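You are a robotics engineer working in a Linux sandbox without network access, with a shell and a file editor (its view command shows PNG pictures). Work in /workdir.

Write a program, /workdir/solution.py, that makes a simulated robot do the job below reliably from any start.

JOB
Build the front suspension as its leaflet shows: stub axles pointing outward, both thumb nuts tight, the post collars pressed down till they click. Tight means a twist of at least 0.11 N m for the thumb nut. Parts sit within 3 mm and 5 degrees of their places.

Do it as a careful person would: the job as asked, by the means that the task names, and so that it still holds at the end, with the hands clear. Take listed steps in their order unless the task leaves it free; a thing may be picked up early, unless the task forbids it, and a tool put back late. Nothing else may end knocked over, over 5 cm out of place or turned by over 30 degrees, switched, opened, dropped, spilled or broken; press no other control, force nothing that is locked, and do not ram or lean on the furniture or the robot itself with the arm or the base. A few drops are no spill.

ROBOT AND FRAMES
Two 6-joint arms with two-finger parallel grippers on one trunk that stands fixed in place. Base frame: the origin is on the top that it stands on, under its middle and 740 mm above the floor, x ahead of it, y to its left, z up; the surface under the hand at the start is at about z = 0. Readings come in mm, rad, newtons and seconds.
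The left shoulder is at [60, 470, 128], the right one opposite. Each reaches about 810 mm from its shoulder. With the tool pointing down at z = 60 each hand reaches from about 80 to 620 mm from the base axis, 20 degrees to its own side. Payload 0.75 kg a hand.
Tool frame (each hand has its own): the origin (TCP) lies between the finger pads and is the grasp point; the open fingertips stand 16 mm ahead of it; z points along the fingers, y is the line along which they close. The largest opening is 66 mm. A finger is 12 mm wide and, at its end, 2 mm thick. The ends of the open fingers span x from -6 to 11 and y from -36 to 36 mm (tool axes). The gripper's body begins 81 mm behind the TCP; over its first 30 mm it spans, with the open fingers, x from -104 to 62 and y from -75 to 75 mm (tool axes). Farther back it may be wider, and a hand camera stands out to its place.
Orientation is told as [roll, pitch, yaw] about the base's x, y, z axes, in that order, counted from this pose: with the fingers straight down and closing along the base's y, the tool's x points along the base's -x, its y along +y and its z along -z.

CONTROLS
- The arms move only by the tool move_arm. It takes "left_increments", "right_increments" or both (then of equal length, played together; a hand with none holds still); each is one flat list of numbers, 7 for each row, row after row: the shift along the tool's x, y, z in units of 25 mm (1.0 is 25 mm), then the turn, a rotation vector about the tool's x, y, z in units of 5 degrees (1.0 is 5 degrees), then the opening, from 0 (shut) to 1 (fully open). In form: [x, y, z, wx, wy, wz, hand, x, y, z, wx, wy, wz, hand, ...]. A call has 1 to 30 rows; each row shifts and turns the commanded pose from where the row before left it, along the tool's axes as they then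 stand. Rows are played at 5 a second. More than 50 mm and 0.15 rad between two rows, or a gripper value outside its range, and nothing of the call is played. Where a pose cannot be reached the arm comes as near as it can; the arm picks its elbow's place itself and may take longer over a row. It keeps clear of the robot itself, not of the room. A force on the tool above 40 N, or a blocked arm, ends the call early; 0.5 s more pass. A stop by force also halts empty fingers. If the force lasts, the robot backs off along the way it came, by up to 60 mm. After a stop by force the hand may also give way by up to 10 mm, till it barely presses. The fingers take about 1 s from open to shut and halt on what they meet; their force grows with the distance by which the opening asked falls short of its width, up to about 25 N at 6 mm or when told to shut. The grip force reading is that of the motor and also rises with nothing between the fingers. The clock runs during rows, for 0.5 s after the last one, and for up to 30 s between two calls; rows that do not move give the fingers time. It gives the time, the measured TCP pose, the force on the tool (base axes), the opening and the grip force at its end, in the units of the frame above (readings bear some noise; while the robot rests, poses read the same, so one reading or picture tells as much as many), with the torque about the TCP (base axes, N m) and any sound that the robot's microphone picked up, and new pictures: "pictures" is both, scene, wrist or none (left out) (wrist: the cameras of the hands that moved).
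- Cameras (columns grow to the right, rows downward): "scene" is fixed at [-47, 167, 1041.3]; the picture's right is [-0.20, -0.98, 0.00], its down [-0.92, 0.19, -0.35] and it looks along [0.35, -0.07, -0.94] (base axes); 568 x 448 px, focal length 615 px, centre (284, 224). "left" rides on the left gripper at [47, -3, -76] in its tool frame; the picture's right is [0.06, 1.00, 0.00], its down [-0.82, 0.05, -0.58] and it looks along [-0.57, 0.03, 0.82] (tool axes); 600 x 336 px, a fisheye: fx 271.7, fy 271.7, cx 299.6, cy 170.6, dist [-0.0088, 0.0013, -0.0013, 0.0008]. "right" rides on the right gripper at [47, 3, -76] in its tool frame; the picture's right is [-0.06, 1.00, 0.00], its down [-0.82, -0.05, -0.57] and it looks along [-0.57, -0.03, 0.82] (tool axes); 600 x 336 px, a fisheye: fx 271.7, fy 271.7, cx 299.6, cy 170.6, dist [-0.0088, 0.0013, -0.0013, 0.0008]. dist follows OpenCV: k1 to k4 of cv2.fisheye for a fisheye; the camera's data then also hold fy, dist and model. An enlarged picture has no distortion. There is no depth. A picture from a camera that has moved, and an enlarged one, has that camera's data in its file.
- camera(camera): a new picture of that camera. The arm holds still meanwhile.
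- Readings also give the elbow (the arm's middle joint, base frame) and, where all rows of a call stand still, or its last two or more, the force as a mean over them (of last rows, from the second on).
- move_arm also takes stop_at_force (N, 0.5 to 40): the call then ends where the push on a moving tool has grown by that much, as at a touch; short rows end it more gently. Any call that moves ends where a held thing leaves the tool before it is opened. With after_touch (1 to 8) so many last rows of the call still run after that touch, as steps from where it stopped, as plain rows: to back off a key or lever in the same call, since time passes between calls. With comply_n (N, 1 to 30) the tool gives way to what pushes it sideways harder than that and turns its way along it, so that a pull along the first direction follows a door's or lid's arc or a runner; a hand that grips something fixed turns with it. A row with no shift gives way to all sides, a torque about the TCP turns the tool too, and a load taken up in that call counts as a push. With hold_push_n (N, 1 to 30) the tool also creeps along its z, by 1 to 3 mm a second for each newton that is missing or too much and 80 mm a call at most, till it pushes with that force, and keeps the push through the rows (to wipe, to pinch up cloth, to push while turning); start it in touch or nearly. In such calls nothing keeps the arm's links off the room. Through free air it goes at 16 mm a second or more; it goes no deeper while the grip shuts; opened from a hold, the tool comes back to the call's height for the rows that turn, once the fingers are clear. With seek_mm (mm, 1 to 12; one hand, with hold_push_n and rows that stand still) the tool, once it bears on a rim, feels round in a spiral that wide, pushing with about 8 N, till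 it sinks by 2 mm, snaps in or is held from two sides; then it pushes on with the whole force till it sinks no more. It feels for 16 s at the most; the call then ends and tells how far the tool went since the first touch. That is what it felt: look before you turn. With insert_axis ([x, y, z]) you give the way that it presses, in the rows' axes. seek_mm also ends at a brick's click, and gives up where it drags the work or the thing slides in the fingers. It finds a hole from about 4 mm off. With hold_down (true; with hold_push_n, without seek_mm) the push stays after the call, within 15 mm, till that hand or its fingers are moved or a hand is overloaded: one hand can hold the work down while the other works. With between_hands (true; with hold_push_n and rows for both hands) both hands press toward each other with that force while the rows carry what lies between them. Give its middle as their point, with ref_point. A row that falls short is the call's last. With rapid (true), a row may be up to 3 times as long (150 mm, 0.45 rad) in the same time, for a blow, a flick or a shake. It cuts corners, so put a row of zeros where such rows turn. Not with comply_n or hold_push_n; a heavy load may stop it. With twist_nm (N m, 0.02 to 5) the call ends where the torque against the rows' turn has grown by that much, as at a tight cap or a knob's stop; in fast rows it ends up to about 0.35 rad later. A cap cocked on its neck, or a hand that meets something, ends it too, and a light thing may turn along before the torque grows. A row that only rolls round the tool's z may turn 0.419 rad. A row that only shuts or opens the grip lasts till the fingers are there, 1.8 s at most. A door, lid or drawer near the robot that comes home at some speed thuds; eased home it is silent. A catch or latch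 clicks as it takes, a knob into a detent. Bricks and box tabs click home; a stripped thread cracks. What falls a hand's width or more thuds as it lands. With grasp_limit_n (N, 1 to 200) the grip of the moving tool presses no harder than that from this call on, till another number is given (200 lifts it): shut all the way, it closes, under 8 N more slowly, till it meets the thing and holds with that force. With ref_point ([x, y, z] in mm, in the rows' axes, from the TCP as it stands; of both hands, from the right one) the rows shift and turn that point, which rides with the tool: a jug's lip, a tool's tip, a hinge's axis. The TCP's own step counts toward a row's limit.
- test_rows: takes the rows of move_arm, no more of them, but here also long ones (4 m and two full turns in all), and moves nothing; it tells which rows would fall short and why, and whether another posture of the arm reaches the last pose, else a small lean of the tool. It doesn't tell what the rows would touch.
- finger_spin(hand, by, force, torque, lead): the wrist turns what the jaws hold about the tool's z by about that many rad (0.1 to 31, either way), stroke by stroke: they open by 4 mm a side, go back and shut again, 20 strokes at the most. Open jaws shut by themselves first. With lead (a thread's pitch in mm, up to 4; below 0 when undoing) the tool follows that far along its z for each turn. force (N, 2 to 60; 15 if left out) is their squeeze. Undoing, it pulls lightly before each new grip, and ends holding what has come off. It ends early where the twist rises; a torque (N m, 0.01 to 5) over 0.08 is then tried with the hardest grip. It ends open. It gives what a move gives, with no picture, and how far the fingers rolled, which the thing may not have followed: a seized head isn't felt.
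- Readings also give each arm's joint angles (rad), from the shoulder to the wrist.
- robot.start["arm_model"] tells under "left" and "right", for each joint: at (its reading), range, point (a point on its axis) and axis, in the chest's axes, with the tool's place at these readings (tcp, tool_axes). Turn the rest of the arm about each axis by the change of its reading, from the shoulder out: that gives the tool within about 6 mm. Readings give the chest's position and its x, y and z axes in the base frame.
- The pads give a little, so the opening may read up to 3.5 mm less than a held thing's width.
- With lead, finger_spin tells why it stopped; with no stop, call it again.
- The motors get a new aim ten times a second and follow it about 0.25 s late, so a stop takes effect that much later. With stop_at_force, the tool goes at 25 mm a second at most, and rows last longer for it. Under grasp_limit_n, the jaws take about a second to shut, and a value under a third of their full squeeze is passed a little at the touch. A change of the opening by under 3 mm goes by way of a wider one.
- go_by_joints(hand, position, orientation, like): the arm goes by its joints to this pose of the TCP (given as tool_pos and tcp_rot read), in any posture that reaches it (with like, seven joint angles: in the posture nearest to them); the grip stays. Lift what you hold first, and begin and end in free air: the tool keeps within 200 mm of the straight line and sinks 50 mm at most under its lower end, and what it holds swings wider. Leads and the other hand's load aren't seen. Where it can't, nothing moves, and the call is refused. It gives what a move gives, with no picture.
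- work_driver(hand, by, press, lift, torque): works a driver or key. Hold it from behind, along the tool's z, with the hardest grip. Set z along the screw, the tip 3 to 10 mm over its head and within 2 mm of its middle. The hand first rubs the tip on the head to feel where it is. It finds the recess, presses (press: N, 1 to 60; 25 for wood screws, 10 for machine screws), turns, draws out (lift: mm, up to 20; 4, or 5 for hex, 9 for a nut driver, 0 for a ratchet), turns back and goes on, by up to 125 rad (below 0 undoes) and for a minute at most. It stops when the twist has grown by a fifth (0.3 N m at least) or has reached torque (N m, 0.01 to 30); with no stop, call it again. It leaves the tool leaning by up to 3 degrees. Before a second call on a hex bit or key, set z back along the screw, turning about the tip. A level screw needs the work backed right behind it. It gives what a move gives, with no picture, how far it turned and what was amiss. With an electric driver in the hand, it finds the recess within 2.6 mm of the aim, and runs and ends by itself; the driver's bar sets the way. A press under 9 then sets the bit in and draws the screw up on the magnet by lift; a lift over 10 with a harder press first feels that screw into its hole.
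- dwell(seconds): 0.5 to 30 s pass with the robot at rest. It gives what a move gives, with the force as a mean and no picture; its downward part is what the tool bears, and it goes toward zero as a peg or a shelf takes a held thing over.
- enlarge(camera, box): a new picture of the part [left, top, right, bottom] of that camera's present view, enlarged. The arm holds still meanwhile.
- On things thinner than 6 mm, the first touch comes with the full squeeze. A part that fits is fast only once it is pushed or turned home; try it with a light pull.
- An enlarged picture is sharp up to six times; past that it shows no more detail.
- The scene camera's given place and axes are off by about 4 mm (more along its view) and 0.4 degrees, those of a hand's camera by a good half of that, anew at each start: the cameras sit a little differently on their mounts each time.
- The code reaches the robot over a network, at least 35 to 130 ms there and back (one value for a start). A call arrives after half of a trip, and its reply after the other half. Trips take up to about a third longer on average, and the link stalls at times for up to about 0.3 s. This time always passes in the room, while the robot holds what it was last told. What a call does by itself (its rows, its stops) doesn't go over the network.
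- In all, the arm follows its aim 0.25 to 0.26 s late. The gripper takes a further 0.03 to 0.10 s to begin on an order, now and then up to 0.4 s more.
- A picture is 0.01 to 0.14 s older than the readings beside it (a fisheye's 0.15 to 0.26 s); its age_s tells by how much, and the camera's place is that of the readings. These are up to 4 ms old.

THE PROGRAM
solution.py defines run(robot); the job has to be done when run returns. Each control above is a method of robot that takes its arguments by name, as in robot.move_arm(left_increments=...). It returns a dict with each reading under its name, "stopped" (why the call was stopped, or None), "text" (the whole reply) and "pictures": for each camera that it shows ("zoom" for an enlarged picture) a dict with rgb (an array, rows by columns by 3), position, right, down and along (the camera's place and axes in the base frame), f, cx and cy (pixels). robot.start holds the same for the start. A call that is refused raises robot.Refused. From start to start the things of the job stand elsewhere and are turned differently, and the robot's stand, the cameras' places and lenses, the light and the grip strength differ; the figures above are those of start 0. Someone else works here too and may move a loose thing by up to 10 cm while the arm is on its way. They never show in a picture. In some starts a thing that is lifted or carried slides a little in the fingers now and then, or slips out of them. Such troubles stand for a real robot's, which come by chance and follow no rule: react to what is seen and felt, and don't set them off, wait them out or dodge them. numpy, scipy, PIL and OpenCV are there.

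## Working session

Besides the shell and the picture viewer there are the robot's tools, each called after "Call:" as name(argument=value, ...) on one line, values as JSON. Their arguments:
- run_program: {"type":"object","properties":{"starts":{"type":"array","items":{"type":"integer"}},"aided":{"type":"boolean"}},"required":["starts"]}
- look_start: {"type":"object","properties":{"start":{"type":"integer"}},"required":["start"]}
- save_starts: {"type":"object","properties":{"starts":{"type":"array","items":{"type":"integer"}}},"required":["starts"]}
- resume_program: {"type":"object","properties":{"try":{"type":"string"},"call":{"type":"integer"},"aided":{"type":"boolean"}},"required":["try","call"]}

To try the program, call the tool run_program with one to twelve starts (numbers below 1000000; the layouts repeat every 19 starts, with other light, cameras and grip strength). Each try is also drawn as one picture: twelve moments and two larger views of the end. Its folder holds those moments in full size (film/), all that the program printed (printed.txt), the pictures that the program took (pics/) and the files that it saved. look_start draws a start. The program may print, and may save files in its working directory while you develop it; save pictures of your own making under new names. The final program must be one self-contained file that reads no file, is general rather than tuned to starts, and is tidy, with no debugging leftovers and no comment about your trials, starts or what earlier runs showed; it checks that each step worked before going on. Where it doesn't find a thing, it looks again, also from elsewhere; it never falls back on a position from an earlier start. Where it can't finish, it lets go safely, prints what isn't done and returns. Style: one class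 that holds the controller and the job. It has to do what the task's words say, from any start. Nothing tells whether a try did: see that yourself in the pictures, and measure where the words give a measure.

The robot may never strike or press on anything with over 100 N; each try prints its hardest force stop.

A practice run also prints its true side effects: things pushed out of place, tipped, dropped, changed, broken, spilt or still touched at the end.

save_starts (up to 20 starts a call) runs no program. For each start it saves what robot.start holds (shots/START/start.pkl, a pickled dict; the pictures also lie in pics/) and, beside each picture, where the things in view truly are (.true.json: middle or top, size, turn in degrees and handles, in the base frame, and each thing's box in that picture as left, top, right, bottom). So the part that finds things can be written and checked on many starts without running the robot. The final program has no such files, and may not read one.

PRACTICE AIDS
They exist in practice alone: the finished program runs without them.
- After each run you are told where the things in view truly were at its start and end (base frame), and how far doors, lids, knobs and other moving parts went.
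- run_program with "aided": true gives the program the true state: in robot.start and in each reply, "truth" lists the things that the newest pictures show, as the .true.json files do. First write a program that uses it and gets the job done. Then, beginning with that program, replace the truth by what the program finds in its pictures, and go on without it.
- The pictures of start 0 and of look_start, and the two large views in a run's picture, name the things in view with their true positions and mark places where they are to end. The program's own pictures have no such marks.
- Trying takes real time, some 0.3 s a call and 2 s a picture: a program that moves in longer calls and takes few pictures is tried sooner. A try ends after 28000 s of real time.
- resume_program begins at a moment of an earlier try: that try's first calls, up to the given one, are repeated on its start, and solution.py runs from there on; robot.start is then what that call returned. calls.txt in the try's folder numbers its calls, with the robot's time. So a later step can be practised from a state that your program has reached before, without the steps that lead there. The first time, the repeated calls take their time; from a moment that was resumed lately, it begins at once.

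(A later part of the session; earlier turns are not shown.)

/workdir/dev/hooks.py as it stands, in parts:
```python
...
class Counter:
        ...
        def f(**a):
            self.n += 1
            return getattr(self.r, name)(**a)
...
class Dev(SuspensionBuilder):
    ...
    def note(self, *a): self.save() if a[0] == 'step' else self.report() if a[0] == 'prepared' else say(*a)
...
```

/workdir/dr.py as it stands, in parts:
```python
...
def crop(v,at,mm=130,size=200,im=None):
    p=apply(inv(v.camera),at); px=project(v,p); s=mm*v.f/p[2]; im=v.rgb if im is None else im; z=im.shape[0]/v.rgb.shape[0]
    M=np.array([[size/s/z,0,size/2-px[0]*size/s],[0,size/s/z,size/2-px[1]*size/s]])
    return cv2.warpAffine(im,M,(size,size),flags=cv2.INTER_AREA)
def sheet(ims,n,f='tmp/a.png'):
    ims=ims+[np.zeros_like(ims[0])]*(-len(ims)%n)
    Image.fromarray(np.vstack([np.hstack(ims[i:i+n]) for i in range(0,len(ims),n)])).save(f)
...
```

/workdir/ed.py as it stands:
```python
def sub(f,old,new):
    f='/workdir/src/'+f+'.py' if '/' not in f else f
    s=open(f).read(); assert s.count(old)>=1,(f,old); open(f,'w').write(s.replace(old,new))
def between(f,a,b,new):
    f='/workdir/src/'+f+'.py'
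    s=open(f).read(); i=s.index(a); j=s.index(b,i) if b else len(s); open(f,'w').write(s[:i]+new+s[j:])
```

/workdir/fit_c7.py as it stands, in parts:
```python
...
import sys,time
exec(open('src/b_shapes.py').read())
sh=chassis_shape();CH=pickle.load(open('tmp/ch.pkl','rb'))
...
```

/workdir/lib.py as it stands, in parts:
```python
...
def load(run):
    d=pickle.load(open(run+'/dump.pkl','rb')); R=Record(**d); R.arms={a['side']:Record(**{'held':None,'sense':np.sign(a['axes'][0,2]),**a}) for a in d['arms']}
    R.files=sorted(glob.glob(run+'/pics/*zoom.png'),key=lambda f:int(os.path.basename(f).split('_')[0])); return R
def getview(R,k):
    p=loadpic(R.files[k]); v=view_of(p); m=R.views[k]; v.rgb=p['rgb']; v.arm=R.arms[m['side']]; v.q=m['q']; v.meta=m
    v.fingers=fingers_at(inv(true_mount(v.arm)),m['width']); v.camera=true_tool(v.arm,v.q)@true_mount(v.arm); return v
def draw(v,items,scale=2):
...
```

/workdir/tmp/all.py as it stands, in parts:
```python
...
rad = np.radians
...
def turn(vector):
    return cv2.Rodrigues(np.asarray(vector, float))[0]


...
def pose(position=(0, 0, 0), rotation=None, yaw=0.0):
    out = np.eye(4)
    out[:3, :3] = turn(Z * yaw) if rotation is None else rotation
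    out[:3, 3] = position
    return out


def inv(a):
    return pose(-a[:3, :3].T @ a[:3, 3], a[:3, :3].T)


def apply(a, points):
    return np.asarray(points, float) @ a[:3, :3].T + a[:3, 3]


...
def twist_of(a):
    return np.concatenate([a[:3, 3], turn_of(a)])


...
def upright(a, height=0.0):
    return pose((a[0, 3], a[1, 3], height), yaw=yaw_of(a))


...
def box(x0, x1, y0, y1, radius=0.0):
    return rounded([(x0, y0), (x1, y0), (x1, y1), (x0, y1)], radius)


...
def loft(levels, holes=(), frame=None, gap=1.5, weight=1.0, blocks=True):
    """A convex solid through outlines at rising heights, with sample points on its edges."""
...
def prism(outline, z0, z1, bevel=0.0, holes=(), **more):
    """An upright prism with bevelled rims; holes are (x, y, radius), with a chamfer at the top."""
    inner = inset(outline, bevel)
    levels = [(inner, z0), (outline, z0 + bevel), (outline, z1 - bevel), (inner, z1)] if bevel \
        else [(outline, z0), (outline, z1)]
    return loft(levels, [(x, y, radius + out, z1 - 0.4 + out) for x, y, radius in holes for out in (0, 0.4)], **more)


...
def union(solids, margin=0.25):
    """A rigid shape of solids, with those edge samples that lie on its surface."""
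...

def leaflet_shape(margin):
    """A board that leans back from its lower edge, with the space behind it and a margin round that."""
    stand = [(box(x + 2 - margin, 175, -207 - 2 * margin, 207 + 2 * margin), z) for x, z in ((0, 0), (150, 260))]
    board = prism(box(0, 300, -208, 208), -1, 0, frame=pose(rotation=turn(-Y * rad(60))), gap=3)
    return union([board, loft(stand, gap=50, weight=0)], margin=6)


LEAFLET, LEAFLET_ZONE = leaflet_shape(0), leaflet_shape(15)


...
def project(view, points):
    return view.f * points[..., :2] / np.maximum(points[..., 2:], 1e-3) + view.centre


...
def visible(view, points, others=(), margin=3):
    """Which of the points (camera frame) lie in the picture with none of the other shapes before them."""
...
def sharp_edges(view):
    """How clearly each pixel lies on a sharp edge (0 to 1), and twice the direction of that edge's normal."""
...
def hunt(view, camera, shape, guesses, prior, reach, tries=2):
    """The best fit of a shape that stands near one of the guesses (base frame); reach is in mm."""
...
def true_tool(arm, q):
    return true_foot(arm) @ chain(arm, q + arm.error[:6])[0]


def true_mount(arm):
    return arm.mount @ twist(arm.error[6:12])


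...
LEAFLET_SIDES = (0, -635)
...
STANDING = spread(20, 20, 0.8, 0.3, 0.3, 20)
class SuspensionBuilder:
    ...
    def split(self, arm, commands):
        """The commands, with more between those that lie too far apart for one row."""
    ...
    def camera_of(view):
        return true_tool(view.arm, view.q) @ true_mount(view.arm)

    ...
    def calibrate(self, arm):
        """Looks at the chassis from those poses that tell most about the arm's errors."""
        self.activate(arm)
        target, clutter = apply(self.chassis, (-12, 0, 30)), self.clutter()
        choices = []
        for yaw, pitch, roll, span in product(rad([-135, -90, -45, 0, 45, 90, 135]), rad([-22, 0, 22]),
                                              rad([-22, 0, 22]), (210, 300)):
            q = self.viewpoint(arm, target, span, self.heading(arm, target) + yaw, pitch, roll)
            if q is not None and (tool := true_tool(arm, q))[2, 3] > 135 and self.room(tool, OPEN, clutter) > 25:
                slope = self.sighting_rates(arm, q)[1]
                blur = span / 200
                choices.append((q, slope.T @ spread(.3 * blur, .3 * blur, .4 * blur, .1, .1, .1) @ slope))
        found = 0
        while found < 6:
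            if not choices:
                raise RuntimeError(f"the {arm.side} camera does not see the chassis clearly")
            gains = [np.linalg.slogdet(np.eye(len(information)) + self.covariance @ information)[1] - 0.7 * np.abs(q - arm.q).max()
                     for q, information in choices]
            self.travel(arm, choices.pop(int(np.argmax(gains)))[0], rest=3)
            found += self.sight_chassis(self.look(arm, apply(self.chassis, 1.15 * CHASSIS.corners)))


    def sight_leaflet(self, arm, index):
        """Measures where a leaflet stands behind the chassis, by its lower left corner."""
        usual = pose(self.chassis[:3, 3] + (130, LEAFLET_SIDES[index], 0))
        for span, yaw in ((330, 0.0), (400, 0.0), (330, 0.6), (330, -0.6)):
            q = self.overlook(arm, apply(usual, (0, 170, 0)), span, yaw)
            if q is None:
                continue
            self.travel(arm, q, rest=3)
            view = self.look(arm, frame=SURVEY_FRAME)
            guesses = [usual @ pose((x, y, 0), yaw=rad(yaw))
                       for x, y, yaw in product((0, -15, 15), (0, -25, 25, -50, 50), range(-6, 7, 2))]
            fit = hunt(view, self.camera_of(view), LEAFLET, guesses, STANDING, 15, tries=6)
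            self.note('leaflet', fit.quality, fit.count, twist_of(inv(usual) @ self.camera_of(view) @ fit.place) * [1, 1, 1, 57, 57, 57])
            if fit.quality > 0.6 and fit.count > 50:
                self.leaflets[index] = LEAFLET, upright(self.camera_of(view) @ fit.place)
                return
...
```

View /workdir/tmp/a.png

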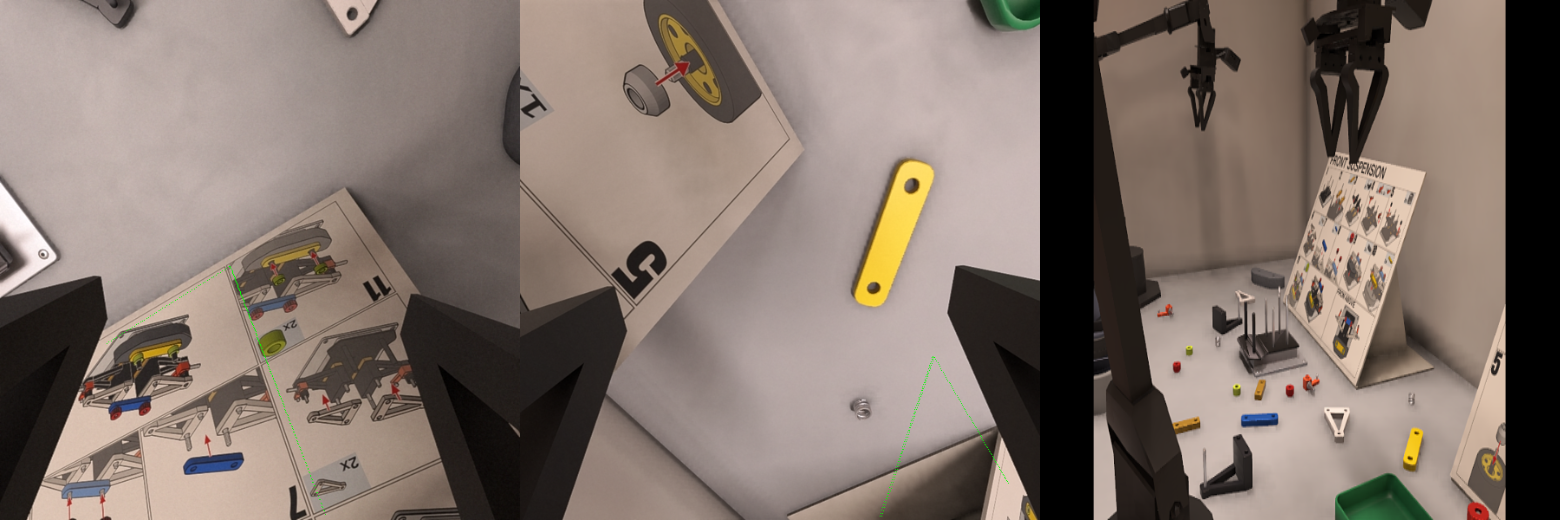

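```bash
cd /workdir; cat > lf.py <<'E'
from dr import *
import sys,re
BES=np.array([(s*0.5,y,s*0.866) for s in range(-4,90,2) for y in range(213,280,2)])
for run in sorted(glob.glob('runs/029_*')+glob.glob('runs/03[12]_*'),key=lambda r:int(r.split('start')[1])%19)[int(sys.argv[1])::2]:
    R=load(run); L=[l for l in open(run+'/log.txt') if ' leaflet ' in l]; o=[]
    for index,l in enumerate(L[:2]):
        v=getview(R,int(l.split()[3][1:])); usual=pose(R.chassis[:3,3]+(130,LEAFLET_SIDES[index],0)); F=[]
        for y in range(-60,61,20):
            fit=hunt(v,v.camera,LEAFLET,[usual@pose((x,y,0),yaw=rad(yaw)) for x,yaw in product((0,-15,15),range(-6,7,2))],STANDING,10,tries=2)
            b=apply(fit.place,BES); col,row=project(v,b[visible(v,b,v.fingers)]).astype(int).T
            F.append((round(twist_of(inv(usual)@v.camera@fit.place)[1]),round(fit.quality,2),round(float(sharp_edges(v)[0][row,col].mean()),2)))
        F=sorted({f[0]//4:f for f in sorted(F,key=lambda f:f[1])}.values(),key=lambda f:-(f[1]-2*f[2]))
        o.append(' '.join('%d:%.2f/%.2f'%f for f in F[:3]))
    print(int(run.split('start')[1])%19,run.split('start')[1],' | '.join(o),flush=True)
E
export OMP_NUM_THREADS=1; (python lf.py 0 > tmp/l0.txt 2>&1 &) ; python lf.py 1 > tmp/l1.txt 2>&1; sleep 8; sort -n tmp/l0.txt tmp/l1.txt
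```

```text
  F.append((round(twist_of(inv(usual)@v.camera@fit.place)[1]),round(fit.quality,2),round(float(sharp_edges(v)[0][row,col].mean()),2)))
  F.append((round(twist_of(inv(usual)@v.camera@fit.place)[1]),round(fit.quality,2),round(float(sharp_edges(v)[0][row,col].mean()),2)))
  ret = ret.dtype.type(ret / rcount)
  ret = ret.dtype.type(ret / rcount)
numpy/_core/_methods.py:144: RuntimeWarning: invalid value encountered in divide
numpy/_core/_methods.py:144: RuntimeWarning: invalid value encountered in divide
/workdir/lf.py:11: RuntimeWarning: Mean of empty slice.
/workdir/lf.py:11: RuntimeWarning: Mean of empty slice.
0 76 30:0.80/0.11 50:0.44/0.07 21:0.56/0.18 | 8:0.99/0.08 28:0.56/0.07 87:0.64/nan
0 95 30:0.80/0.10 55:0.48/0.08 4:0.46/0.28 | 8:0.98/0.08 0:0.95/0.12 31:0.56/0.06
1 77 -19:0.98/0.10 -28:0.88/0.18 -29:0.79/0.17 | 7:0.98/0.07 -2:0.88/0.13 51:0.55/0.04
1 96 -20:0.98/0.10 -29:0.80/0.17 58:0.57/0.19 | 6:0.99/0.06 72:0.76/0.02 -3:0.78/0.11
2 59 1:0.66/0.17 48:0.29/0.06 40:0.28/0.06 | 8:0.98/0.08 -1:0.79/0.13 32:0.55/0.06
2 78 62:0.49/0.06 1:0.61/0.18 29:0.28/0.06 | 8:0.99/0.06 58:0.60/0.01 -1:0.81/0.13
2 97 1:0.60/0.17 38:0.29/0.07 47:0.29/0.07 | 8:0.99/0.06 -1:0.80/0.12 35:0.55/0.05
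3 60 -62:0.64/0.18 12:0.35/0.11 27:0.35/0.14 | 8:0.99/0.04 67:0.79/0.02 -1:0.97/0.11
3 79 -53:0.87/0.12 -62:0.62/0.17 15:0.35/0.12 | 8:0.99/0.08 68:0.69/0.06 -1:0.77/0.12
3 98 -53:0.87/0.12 -62:0.65/0.17 -42:0.21/0.08 | 8:0.99/0.07 67:0.74/0.06 -1:0.82/0.13
4 80 6:0.82/0.16 -3:0.56/0.21 33:0.42/0.17 | 11:0.98/0.08 2:0.95/0.13 31:0.57/0.07
4 99 6:0.80/0.19 -4:0.55/0.23 51:0.43/0.20 | 10:0.99/0.07 1:0.80/0.12 35:0.56/0.06
5 62 25:0.73/0.10 54:0.40/0.06 16:0.57/0.15 | 8:0.98/0.12 -1:0.77/0.16 36:0.54/0.15
5 81 25:0.70/0.10 52:0.42/0.07 16:0.54/0.15 | 8:0.99/0.07 60:0.84/0.15 -1:0.77/0.14
6 63 -5:0.98/0.14 -15:0.73/0.19 62:0.28/0.09 | 7:0.99/0.09 68:0.75/0.03 -2:0.78/0.15
6 82 -5:0.98/0.15 -15:0.74/0.18 64:0.25/0.09 | 7:0.99/0.05 73:0.76/0.02 -2:0.77/0.10
7 83 2:0.99/0.10 -8:0.61/0.17 33:0.30/0.06 | 7:0.96/0.08 -2:0.94/0.12 62:0.79/0.05
8 65 18:0.72/0.10 9:0.65/0.15 53:0.41/0.06 | 7:0.99/0.05 65:0.70/0.02 -2:0.79/0.11
8 84 18:0.70/0.10 9:0.59/0.15 49:0.37/0.07 | 7:0.99/0.05 68:0.74/0.02 -1:0.90/0.10
9 66 -1:0.80/0.19 44:0.46/0.16 37:0.29/0.14 | 8:0.99/0.09 -1:0.78/0.14 36:0.52/0.07
9 85 -1:0.79/0.20 22:0.42/0.16 60:0.36/0.16 | 8:0.99/0.06 -1:0.74/0.10 39:0.49/0.04
10 67 2:0.99/0.09 -8:0.69/0.17 33:0.29/0.06 | 7:0.99/0.08 68:0.77/0.05 -2:0.78/0.13
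10 86 3:0.99/0.09 -8:0.64/0.16 37:0.29/0.05 | 7:0.99/0.06 59:0.78/0.03 55:0.74/0.03
11 87 4:0.99/0.28 57:0.49/0.14 -5:0.60/0.30 | 9:0.99/0.06 0:0.85/0.12 25:0.58/0.05
12 88 21:0.65/0.09 12:0.69/0.15 61:0.29/0.07 | 9:0.99/0.07 0:0.76/0.12 41:0.54/0.06
13 70 -26:0.98/0.14 26:0.60/0.04 54:0.56/0.03 | 8:0.99/0.06 65:0.67/0.02 -2:0.78/0.12
13 89 -26:0.97/0.15 -36:0.75/0.21 54:0.42/0.06 | 8:0.98/0.03 65:0.77/0.02 -2:0.81/0.10
14 90 -29:0.98/0.12 -39:0.56/0.17 -23:0.20/0.08 | 6:0.99/0.04 71:0.65/0.00 -3:0.76/0.09
15 72 3:0.86/0.19 -6:0.82/0.22 47:0.37/0.18 | 7:0.99/0.05 -2:0.94/0.10 39:0.53/0.04
15 91 3:0.89/0.19 -6:0.87/0.23 64:0.35/0.18 | 6:0.98/0.04 -3:0.96/0.09 31:0.54/0.04
16 73 4:0.74/0.10 -6:0.65/0.15 31:0.37/0.07 | 9:0.99/0.06 0:0.96/0.11 69:0.56/0.03
16 92 3:0.81/0.10 24:0.40/0.08 60:0.35/0.06 | 8:0.99/0.04 37:0.50/0.03 70:0.61/nan
17 74 39:0.76/0.09 29:0.61/0.13 16:0.49/0.21 | 9:0.99/0.05 0:0.93/0.09 79:0.76/0.16
17 93 39:0.72/0.09 29:0.63/0.13 53:0.37/0.09 | 9:0.99/0.05 -1:0.75/0.10 27:0.55/0.05
18 75 1:0.72/0.19 -9:0.61/0.22 41:0.40/0.25 | 6:0.99/0.08 70:0.75/0.05 -3:0.75/0.13
18 94 1:0.82/0.17 -9:0.53/0.20 42:0.41/0.21 | 6:0.99/0.08 65:0.76/0.04 -3:0.79/0.14
```

```bash
cd /workdir; cat > lf.py <<'E'
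from dr import *
import sys,re
sl=pose(rotation=turn(-Y * rad(60)))
SH=union([prism(box(0, 300, -208, 208), -1, 0, frame=sl, gap=3), prism(box(9, 291, -199, 199), 0.1, 0.2, frame=sl, gap=3, blocks=False)])
ims=[]
for run in sorted(glob.glob('runs/029_*')+glob.glob('runs/03[12]_*'),key=lambda r:int(r.split('start')[1])%19)[int(sys.argv[1])::2]:
    R=load(run); L=[l for l in open(run+'/log.txt') if ' leaflet ' in l]; o=[]
    for index,l in enumerate(L[:2]):
        v=getview(R,int(l.split()[3][1:])); usual=pose(R.chassis[:3,3]+(130,LEAFLET_SIDES[index],0)); F=[]
        for y in range(-60,61,30):
            fit=hunt(v,v.camera,SH,[usual@pose((x,y,0),yaw=rad(yaw)) for x,yaw in product((0,-15,15),range(-6,7,2))],STANDING,15,tries=3)
            F.append((round(twist_of(inv(usual)@v.camera@fit.place)[1]),round(fit.quality,2),fit.count,fit.place))
        F=sorted({f[0]//4:f for f in sorted(F,key=lambda f:f[1])}.values(),key=lambda f:-f[1]*f[2]**.5)
        o.append(' '.join('%d:%.2f/%d'%f[:3] for f in F[:3]))
        if index==0: ims.append(cv2.resize(draw(v,[(SH,F[0][3],v.fingers)],2),(380,380),interpolation=cv2.INTER_AREA))
    print(int(run.split('start')[1])%19,run.split('start')[1],' | '.join(o),flush=True)
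sheet(ims,5,'tmp/l%s.png'%sys.argv[1])
E
export OMP_NUM_THREADS=1; (python lf.py 0 > tmp/l0.txt 2>&1 &) ; python lf.py 1 > tmp/l1.txt 2>&1; sleep 8; sort -n tmp/l0.txt tmp/l1.txt
```

```text
0 76 29:0.89/387 38:0.67/374 -51:0.54/388 | 8:0.71/405 -1:0.47/395 39:0.29/435
0 95 29:0.87/369 38:0.73/320 -52:0.56/381 | 9:0.71/407 -15:0.35/385 40:0.32/438
1 77 -19:0.93/511 -28:0.57/496 46:0.52/345 | 7:0.71/413 68:0.40/325 -16:0.36/386
1 96 -19:0.88/500 -29:0.46/485 74:0.37/359 | 6:0.70/423 78:0.37/320 -17:0.31/396
2 59 10:0.88/359 1:0.60/346 -73:0.52/358 | 9:0.66/412 78:0.30/384 -52:0.26/482
2 78 10:0.89/354 -74:0.52/349 1:0.52/341 | 9:0.69/413 78:0.37/338 -51:0.31/419
2 97 10:0.87/357 1:0.51/343 48:0.47/284 | 8:0.70/413 -15:0.37/390 85:0.30/383
3 60 -52:0.90/449 24:0.40/316 21:0.39/316 | 8:0.73/421 70:0.43/318 -16:0.34/392
3 79 -51:0.89/457 34:0.42/322 24:0.41/324 | 8:0.69/422 -15:0.36/395 79:0.39/326
3 98 -51:0.90/445 32:0.39/322 53:0.38/329 | 8:0.77/404 76:0.41/325 -16:0.32/377
4 80 6:0.90/374 -78:0.52/359 -3:0.47/423 | 11:0.68/412 89:0.37/340 -13:0.33/388
4 99 6:0.91/391 -3:0.50/443 -78:0.54/380 | 10:0.85/411 -13:0.48/388 94:0.45/380
5 62 25:0.90/334 34:0.73/319 -55:0.55/422 | 8:0.76/420 -15:0.40/395 73:0.39/398
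5 81 25:0.89/357 34:0.74/345 -56:0.61/449 | 8:0.76/421 66:0.48/303 -15:0.41/396
6 63 -5:0.81/558 4:0.61/573 50:0.43/356 | 7:0.68/441 72:0.43/345 -16:0.38/415
6 82 -5:0.89/512 -88:0.43/372 66:0.37/338 | 7:0.79/427 75:0.48/348 -53:0.29/486
7 83 2:0.87/547 -81:0.44/405 39:0.42/337 | 7:0.70/419 70:0.47/301 -17:0.36/393
8 65 18:0.90/392 -72:0.60/495 46:0.60/431 | 7:0.75/424 -16:0.44/400 74:0.44/342
8 84 17:0.90/415 -72:0.60/501 46:0.59/439 | 8:0.71/423 74:0.38/339 -25:0.33/386
9 66 8:0.91/454 -1:0.61/535 -75:0.54/392 | 8:0.78/380 -25:0.40/340 74:0.41/289
9 85 8:0.90/450 -1:0.62/542 -76:0.55/412 | 7:0.82/364 76:0.44/301 -16:0.35/334
10 67 2:0.89/524 54:0.48/312 -80:0.42/383 | 7:0.65/423 66:0.34/348 -16:0.31/397
10 86 3:0.93/525 -80:0.51/385 46:0.49/324 | 8:0.71/427 70:0.39/321 -16:0.33/400
11 87 4:0.85/332 -6:0.52/317 45:0.44/297 | 9:0.65/414 0:0.35/407 -51:0.33/365
12 88 21:0.86/343 30:0.74/317 -62:0.56/417 | 9:0.76/419 -15:0.42/395 89:0.41/353
13 70 -26:0.94/503 35:0.52/335 | 8:0.73/413 -15:0.37/386 71:0.35/347
13 89 -26:0.93/495 53:0.50/331 48:0.49/327 | 8:0.69/415 71:0.40/316 -53:0.27/469
14 90 -28:0.93/438 56:0.39/290 47:0.38/282 | 6:0.73/416 -18:0.34/392 72:0.33/395
15 72 3:0.91/554 -6:0.61/536 -80:0.54/394 | 7:0.73/417 79:0.40/357 -17:0.37/389
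15 91 3:0.92/550 -6:0.59/532 -81:0.55/390 | 6:0.74/422 -3:0.51/413 73:0.39/368
16 73 4:0.91/478 -80:0.59/432 39:0.56/367 | 8:0.68/399 -15:0.33/375 -52:0.28/454
16 92 3:0.93/547 -80:0.59/423 44:0.58/365 | 9:0.73/365 -15:0.35/333 78:0.27/300
17 74 38:0.87/284 29:0.63/284 -71:0.49/410 | 9:0.69/424 79:0.38/334 -50:0.27/482
17 93 38:0.89/295 29:0.64/293 -52:0.52/417 | 8:0.80/394 75:0.43/357 -15:0.42/365
18 75 1:0.92/506 -83:0.61/437 41:0.60/385 | 7:0.74/417 -17:0.40/391 72:0.41/337
18 94 1:0.92/548 10:0.75/452 -83:0.58/409 | 6:0.75/420 -3:0.45/409 74:0.45/321
```

View /workdir/tmp/l1.png

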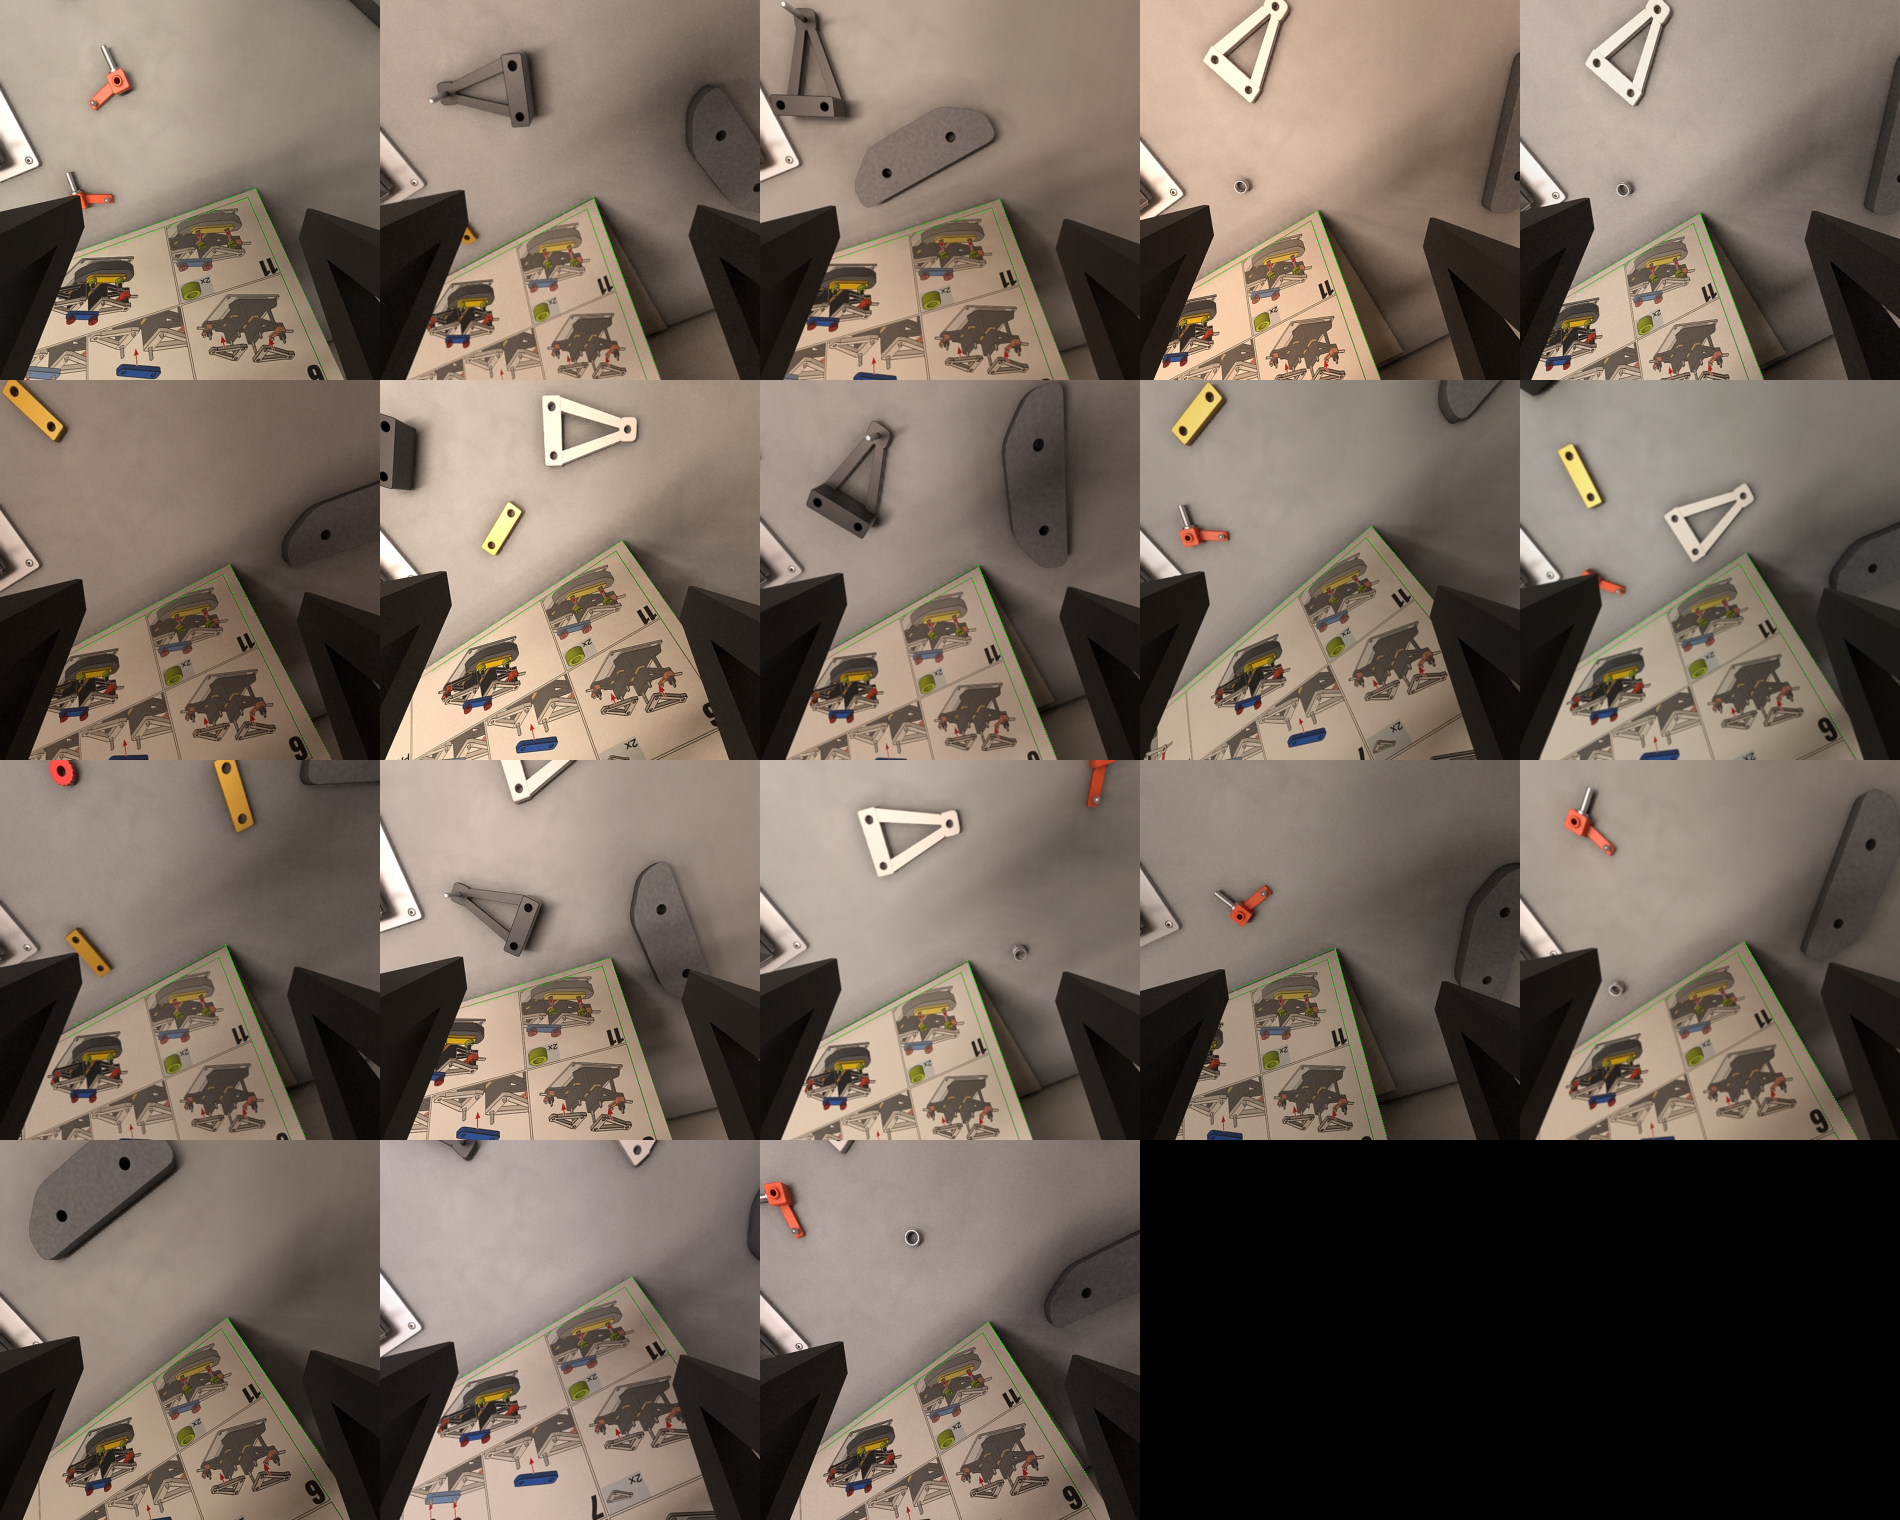

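```bash
cd /workdir; python - <<'E'
from ed import *
between('b_shapes','def leaflet_shape','LEAFLET, LEAFLET_ZONE','''def leaflet_shape(margin):
    """A board with a printed frame that leans back from its lower edge, with the space behind it and a margin."""
    slope = pose(rotation=turn(-Y * rad(60)))
    stand = [(box(x + 2 - margin, 175, -207 - 2 * margin, 207 + 2 * margin), z) for x, z in ((0, 0), (150, 260))]
    return union([prism(box(0, 300, -208, 208), -1, 0, frame=slope, gap=3), loft(stand, gap=50, weight=0),
                  prism(box(9, 291, -199, 199), 0.1, 0.2, frame=slope, gap=3, blocks=False)], margin=6)


''')
between('e_ctl','            guesses = [usual @ pose','                self.leaflets[index]','''            camera, fits = self.camera_of(view), []
            for y in range(-60, 61, 30):
                guesses = [usual @ pose((x, y, 0), yaw=rad(yaw)) for x, yaw in product((0, -15, 15), range(-6, 7, 2))]
                fits.append(hunt(view, camera, LEAFLET, guesses, STANDING, 15, tries=3))
            fit = max(fits, key=lambda fit: fit.quality * fit.count ** 0.5)
            self.note('leaflet', fit.quality, fit.count, twist_of(inv(usual) @ self.camera_of(view) @ fit.place) * [1, 1, 1, 57, 57, 57])
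            if fit.quality > 0.6 and fit.count > 100:
''')
sub('e_ctl','LEAFLET, upright(self.camera_of(view) @ fit.place)','LEAFLET, upright(camera @ fit.place)')
sub('e_ctl','CHASSIS.corners)))\n\n\n','CHASSIS.corners)))\n\n')
E
cat > tmp/q.py <<'E'
import glob,re,collections
for pat in ('028','029','032'):
    C=collections.defaultdict(list)
    for f in glob.glob('/workdir/runs/%s_*/log.txt'%pat):
        n=0;name=None
        for l in open(f):
            w=l.split()
            if len(w)<6: continue
            if w[4]=='plan': name=w[5]+w[6][:2]; n=0
            if w[4]=='engage': n+=1
            if w[4]=='check' and n: C[name].append(n); n=0
    print(pat,{k:''.join(map(str,sorted(v))) for k,v in C.items()})
E
python tmp/q.py; grep -n "" runs/032_start88/log.txt | awk '$2>=715 && $2<=815' | cut -c1-170 | grep -v "grip " | head -40
```

```text
028 {}
029 {'riserbl': '111111111111111111111122', 'lowerwi': '111111111111111111111222', 'leftst': '111111111124', 'rightst': '111111111115', 'kingpinsp': '111111111111111111111112', 'upperwi': '1111111111111111112256', 'crossbr': '1111111122', 'thumbnu': '11111111111111122223', 'foambu': '1111111112', 'bumperpl': '1111111112', 'postco': '11111111111111111222'}
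032 {'riserbl': '111111111111111111122256', 'lowerwi': '111111111111111111111112', 'leftst': '11111111124', 'rightst': '1111111278', 'kingpinsp': '111111111111112', 'upperwi': '1111122', 'crossbr': '111', 'thumbnu': '11'}
116: 715 285 c372 v71 chassis 0.65 555.41 [ 0.17 -0.32  0.01 -0.02 -0.18 -0.06]
117: 715 285 c372 v71 base 0.59 356.80 [-0.21  0.02  0.02 -0.14  0.15 -0.56]
119: 725 286 c380 v72 engage 0 0 [0.49 0.48 2.58]
120: 727 286 c381 v72 sink 5 [ 0.81  0.15 -1.81] [-0.57, -2.74, 5.51]
121: 729 286 c382 v72 sink 8 [ 0.93  0.19 -2.4 ] [1.23, -1.6, 12.41]
123: 739 286 c390 v73 engage 0 0 [0.53 0.08 4.48]
124: 741 286 c391 v73 sink 5 [ 0.12  2.17 -1.46] [2.09, 2.12, 9.24]
126: 752 287 c399 v74 engage 1.10 0.00 [-0.12  0.06  2.38]
127: 753 287 c400 v74 sink 5 [ 1.74  0.94 -1.73] [1.97, 1.52, 9.11]
128: 755 287 c401 v74 sink 8 [ 2.    1.43 -1.98] [4.34, 3.77, 14.74]
130: 761 288 c406 v75 engage 0.55 0.95 [0.18 0.07 3.11]
131: 763 288 c407 v75 sink 5 [ 0.57 -0.95 -2.33] [1.62, -0.72, 11.43]
132: 764 288 c408 v75 sink 8 [ 0.38 -1.04 -3.43] [1.21, -1.78, 14.16]
134: 775 288 c416 v76 engage -0.55 0.95 [ 0.08 -0.06  2.99]
135: 776 288 c417 v76 sink 5 [-0.91  1.59 -1.04] [1.01, 0.63, 7.15]
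137: 787 289 c425 v77 engage -1.10 0.00 [-0.21 -1.09  1.33]
138: 788 289 c426 v77 sink 5 [-0.34  0.26 -1.14] [0.54, 0.03, 5.73]
140: 799 289 c434 v78 engage -0.55 -0.95 [-0.64  0.34  2.  ]
141: 801 289 c435 v78 sink 5 [-0.6   1.53 -1.55] [-0.23, 0.66, 7.28]
143: 811 290 c443 v79 engage 0.55 -0.95 [-0.52  0.13  3.07]
144: 813 290 c444 v79 sink 5 [ 0.35  0.21 -3.  ] [1.19, 0.7, 12.05]
145: 814 290 c445 v79 sink 8 [ 0.49  0.27 -7.82] [1.78, 0.75, 3.38]
```

```bash
cd /workdir; awk '$1>=840 && $1<=1280' runs/032_start89/log.txt | cut -c1-190 | grep -v "grip \|sink\|chassis\| base " | head -50; cat > tmp/q.py <<'E'
import sys; sys.path.insert(0,'/workdir')
from dr import *
R=load('runs/032_start89'); ims=[]
at=apply(R.chassis,(0,82,40))
for k,m in enumerate(R.views):
    if m['call']<440: continue
    arm=R.arms[m['side']]; cam=true_tool(arm,m['q'])@true_mount(arm); p=apply(inv(cam),at); px=m['f']*p[:2]/p[2]+m['centre']
    if (px>30).all() and (px<2*m['centre'].max()+900).all():
        v=getview(R,k)
        if (px<v.size-30).all():
            im=crop(v,at,mm=170,size=260); cv2.putText(im,str(k),(2,14),0,0.5,(0,255,0),1); ims.append(im)
sheet(ims,6)
E
python tmp/q.py
```

```text
 862 252 c445 v81 inspect kingpin spring 0.41 [ 0.02  0.   -0.05] [-0.11 -0.23  0.4  -0.07 -0.12 -1.34]
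 875 252 c454 v81 grasp 10.90 [ 0.07 -0.4   1.29 -0.07  0.04  0.09] 23.90
 893 253 c468 v84 engage 0 0 [-0.21  0.09  2.3 ]
 906 253 c477 v85 check kingpin spring 0.54 112.88 [-0.45  0.61  1.42  0.78 -3.22  0.27] [0.37 0.37] 0.22
 915 256 c482 v87 check left steering block 0.65 339.98 [-0.26 -0.17 -0.17 -0.85  0.3   0.42] [0.06 0.05] 0.65
 915 256 c482 v87 SAVED
 915 256 c482 v87 plan kingpin spring [131.8   -1.04   0.  ] right 0.00 0.00 None
 925 257 c486 v88 inspect kingpin spring 0.54 [-0.01  0.03  0.28] [-0.55  0.16 -0.91 -0.04 -0.19 -1.53]
 936 257 c493 v88 grasp 10.90 [-0.36 -0.04  0.08  0.1  -0.09 -0.16] 23.00
 956 258 c507 v91 engage 0 0 [ 0.03 -0.38  0.73]
 965 258 c514 v92 check kingpin spring 0.50 104.85 [-0.01 -0.14 -0.17  0.58 -0.59  0.33] [0.5 0.5] 0.19
 971 260 c519 v94 check right steering block 0.61 324.80 [ 0.02 -0.53 -0.66  0.45  0.21  0.23] [0.04 0.04] 0.61
 971 260 c519 v94 SAVED
 971 260 c519 v94 plan upper wishbone [382.61 175.94   0.  ] left 0.00 0.00 None
 979 261 c523 v95 inspect upper wishbone 0.55 [ 0.05 -0.04  0.07] [-0.21 -0.16  0.61 -0.14  0.05 -0.22]
 985 261 c527 v95 grasp 13.30 [-0.33  1.08 -0.62 -0.19 -0.25  0.06] 22.90
 993 261 c533 v96 DROP upper wishbone [378.54  61.   121.4 ] 30
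 993 261 c533 v96 LOST LookupError('the upper wishbone was dropped') [379.75  59.79 137.85]
1019 286 c548 v100 located upper wishbone 0 0.61 (array([409.67,  87.33,   6.73]), 9)
1019 286 c549 v100 TRUE [409.67  87.33   6.73] 9.26 [([409.0, 90.0, 6.0], 9), ([298.0, -260.0, 4.0], 0)]
1019 293 c549 v100 righting ('left', np.float64(5.3), np.float64(46.0), 17, 12, array([440.82, 300.  ,  19.5 ]))
1065 293 c558 v100 grasp 45.60 [-0.49  2.07  0.54 -0.25  0.04  0.31] 22.80
1076 293 c564 v101 put [438.79 299.94   2.32]
1102 321 c579 v105 located upper wishbone 0 0.69 (array([410.53, 300.15,   4.16]), 0)
1102 321 c580 v105 TRUE [410.53 300.15   4.16] 0.34 [([409.0, 303.0, 4.0], 0), ([298.0, -260.0, 4.0], 0)]
1102 322 c580 v105 plan upper wishbone [ 299.55 -233.68    0.  ] right 0.00 0.00 [145.12  61.18]
1136 322 c584 v106 inspect upper wishbone 0.52 [ 0.04 -0.03  0.08] [ 0.08 -0.18 -0.13 -0.25 -0.05  0.14]
1143 322 c589 v106 grasp 13.30 [-0.77  0.43  1.15  0.12 -0.   -0.  ] 23.00
1154 323 c596 v108 put [142.25  62.55   0.17]
1158 323 c599 v108 plan upper wishbone [142.25  62.55   0.  ] left 0.73 0.00 None
1170 324 c603 v109 inspect upper wishbone 0.54 [ 0.04 -0.03  0.16] [-0.76  0.74 -0.08 -0.22  0.17  0.04]
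1180 324 c610 v109 grasp 13.30 [-0.27 -0.12  0.6   0.14  0.03 -0.08] 23.70
1203 326 c623 v112 engage 0 0 [-0.04  0.07  2.81 -0.04  0.04  2.79  0.01  0.06  2.9 ]
1215 327 c632 v113 engage 0 0 [ 0.48 -0.16  1.68  0.48 -0.22  1.71  0.59 -0.19  1.72]
1227 327 c640 v114 check upper wishbone 0.36 688.43 [-0.37 -0.96  1.   -3.83  0.58  0.28] [0.35 0.35] 0.32
1227 327 c640 v114 SAVED
1227 327 c640 v114 END test over
1239 329 c646 v116 check left steering block 0.07 355.25 [-0.27 -0.29 -0.19  0.38 -0.26 18.04] [0.06 0.05] 0.07
1244 331 c651 v118 check left steering block 0.07 390.60 [ 0.18  0.3   0.19  0.2   0.05 -2.49] [0.05 0.05] 0.07
1250 333 c656 v120 check left steering block 0.07 374.74 [  0.27   0.8    0.16  -0.83   0.23 -13.29] [0.04 0.04] 0.07
1256 334 c661 v122 check left steering block 0.07 374.12 [ 0.33  0.64 -1.25 -0.61  0.76 -4.74] [0.05 0.04] 0.07
1269 336 c667 v124 check right steering block 0.66 349.59 [ 0.32 -0.38  0.08  0.49  0.6   0.6 ] [0.03 0.05] 0.66
```

View /workdir/tmp/a.png

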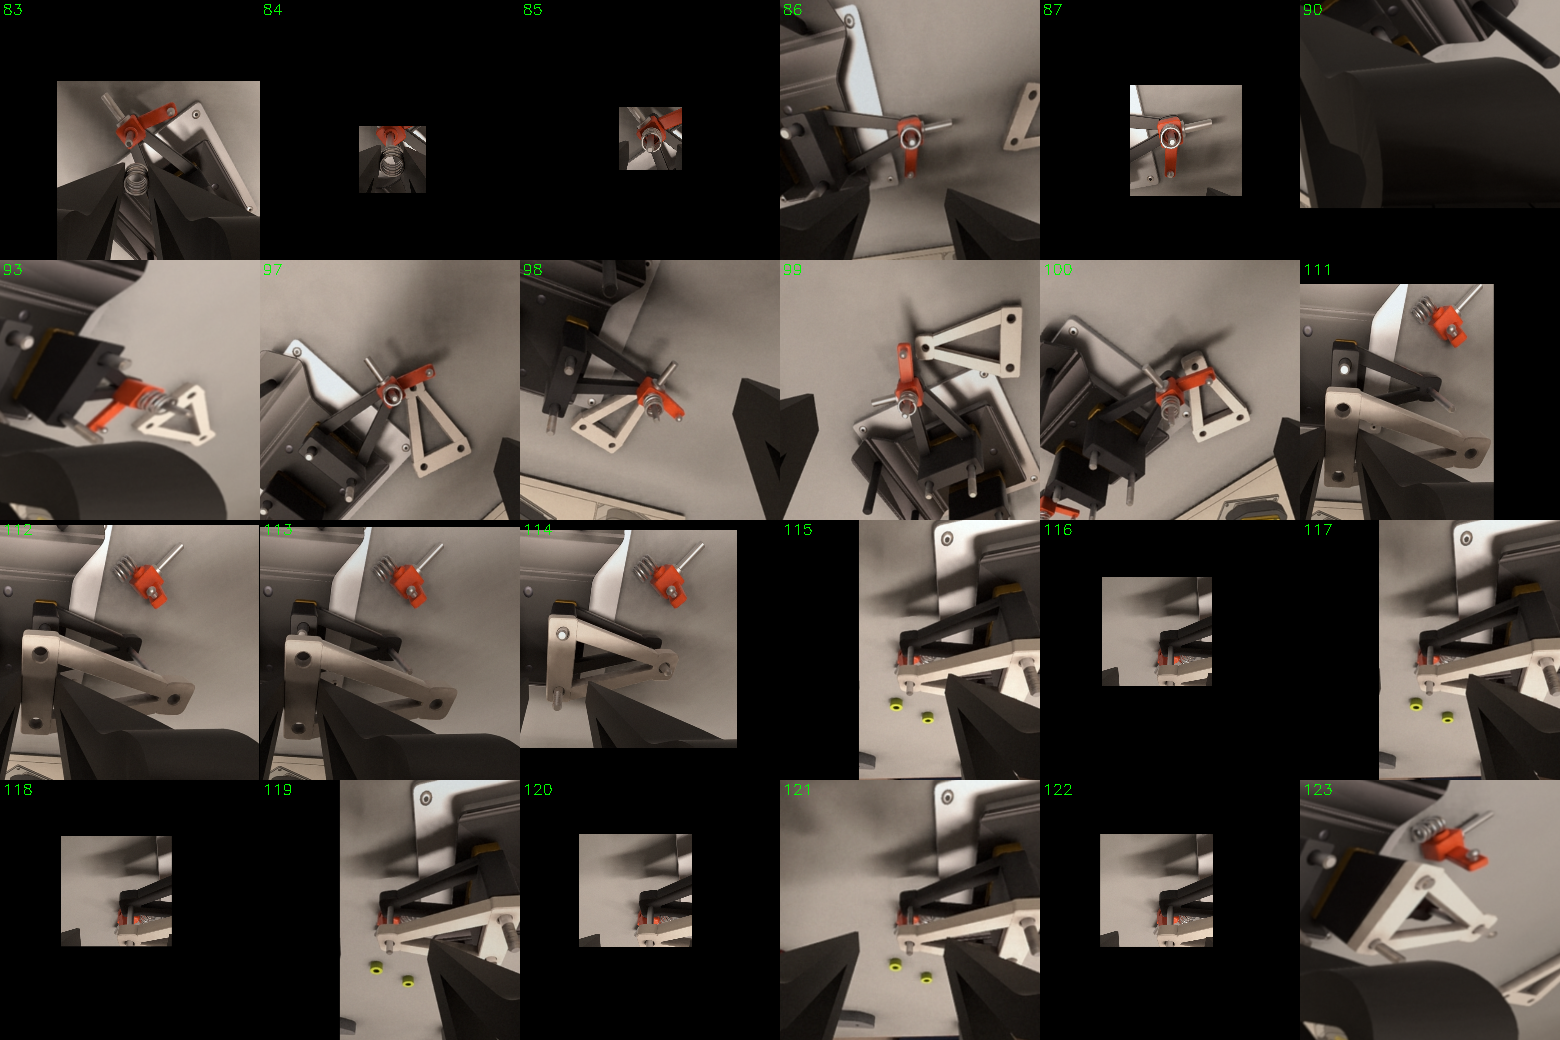

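```bash
cd /workdir; grep "TRUE\|righting\|grasp\|DROP" runs/032_start90/log.txt | awk '$1>830' | cut -c1-200; echo; awk '$1>=640 && $1<=1310' runs/032_start99/log.txt | grep -v "grip \|sink" | cut -c1-200 | head -24; grep -h "TRUE" runs/032_*/log.txt | cut -c1-170 | sed 's/.*TRUE//' | awk 'NR%2' | head -0
```

```text
 846 130 c452 v84 grasp 11.00 [ 0.29 -0.14 -0.73  0.04  0.15 -0.04] 21.00
 858 131 c458 v85 DROP kingpin spring [395.73 -76.88 102.13] 60
1158 260 c566 v119 TRUE [442.47 -15.04   6.05] 0.00 [([440.0, -8.0, 6.0], 90), ([417.0, 143.0, 58.0], 1)]
1158 267 c566 v119 righting ('right', np.float64(6.7), np.float64(11.7), 45, 0, array([ 410.  , -270.19,   19.07]))
1181 268 c574 v119 grasp 0.00 [ 3.87  0.39 -1.09  0.04  0.3   0.24] 14.30
1181 268 c574 v119 righting failed [451.18 -25.62  17.8 ]
1945 581 c858 v205 TRUE [ 346.36 -391.31    6.34] 75.14 [([433.0, -9.0, 6.0], 90), ([417.0, 143.0, 58.0], 1)]
1945 586 c858 v205 righting ('right', np.float64(4.8), np.float64(11.7), 30, 0, array([ 410.  , -270.19,   19.08]))
1982 586 c866 v205 grasp 0.00 [-0.33 -0.19  0.74 -0.04 -0.   -0.17] 15.10
1982 586 c866 v205 righting failed [ 356.84 -389.91   18.89]
2097 656 c903 v216 TRUE [ 338.93 -401.95    8.47] 100.52 [([433.0, -9.0, 6.0], 90), ([417.0, 143.0, 58.0], 1)]
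2097 662 c903 v216 righting ('right', np.float64(5.3), np.float64(11.7), 31, 19, array([147.86, -83.71,  19.41]))
2139 662 c912 v216 grasp 0.00 [ 0.83  0.12  0.05  0.32  0.1  -0.1 ] 16.20
2139 662 c912 v216 righting failed [ 346.71 -399.89   18.63]
2206 709 c937 v223 TRUE [ 329.34 -388.24    9.07] 102.50 [([433.0, -9.0, 6.0], 90), ([417.0, 143.0, 58.0], 1)]
2206 718 c937 v223 righting ('right', np.float64(5.0), np.float64(11.7), 30, 2, array([ 410.  , -270.19,   19.33]))
2252 718 c946 v223 grasp 0.00 [-1.19  0.12  1.08 -0.26 -0.12  0.16] 16.30
2252 718 c946 v223 righting failed [ 340.36 -386.77   20.92]

 648 155 c342 v67 grasp 10.80 [-0.93 -0.2   0.08 -0.01 -0.12 -0.03] 27.70
 656 156 c349 v69 put [ 336.42 -104.28   -4.1 ]
 660 157 c352 v69 plan kingpin spring [ 336.42 -104.28    0.  ] left 2.13 16.00 None
 664 158 c355 v70 inspect kingpin spring 0.39 [ 0.02 -0.    0.02] [-4.23 -0.03  0.22 -0.06  0.38 -1.51]
 664 159 c355 v70 plan kingpin spring [ 334.41 -100.68    0.  ] left 1.91 16.00 None
 668 159 c358 v71 inspect kingpin spring 0.44 [ 0.01 -0.02 -0.05] [ 0.59  0.21 -0.81  0.04 -0.05  3.31]
 681 160 c367 v71 grasp 10.80 [ 1.08 -0.47  1.88 -0.05 -0.12  0.15] 27.50
 690 160 c372 v72 SOUND ['heard: thud'] {}
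 690 160 c373 v72 DROP kingpin spring [329.72  58.73 106.12] 90
 690 160 c373 v72 LOST LookupError('the kingpin spring was dropped') [328.33  58.95 126.82]
 716 169 c388 v76 located kingpin spring 0 0.35 None
 716 174 c388 v76 located kingpin spring 1 0.35 None
 716 180 c388 v76 located kingpin spring 2 0.35 None
 757 190 c400 v80 located kingpin spring 0 0.36 (array([214.22,  88.5 ,   6.41]), 3)
 757 196 c400 v80 located kingpin spring 1 0.36 (array([214.22,  88.5 ,   6.41]), 3)
 757 202 c400 v80 located kingpin spring 2 0.36 (array([214.22,  88.5 ,   6.41]), 3)
 757 202 c401 v80 TRUE [214.22  88.5    6.41] 3.09 [([315.0, 69.0, 29.0], 90), ([424.0, -279.0, 6.0], 0)]
 757 203 c401 v80 plan kingpin spring [214.22  88.5    0.  ] left 2.26 0.00 None
 782 203 c404 v81 inspect kingpin spring 0.13 [-0.08 -1.17 -0.04] [-3.13  2.87 -0.51 -0.07 -0.01 -4.4 ]
 782 203 c404 v81 LOST LookupError('the kingpin spring is not where it was') [216.13  87.51  56.53]
1306 386 c632 v148 surveyed; missing ['kingpin spring']
1306 389 c632 v148 plan kingpin spring [ 427.67 -272.45    0.  ] right 0.00 0.00 [132.5  -0. ]
```

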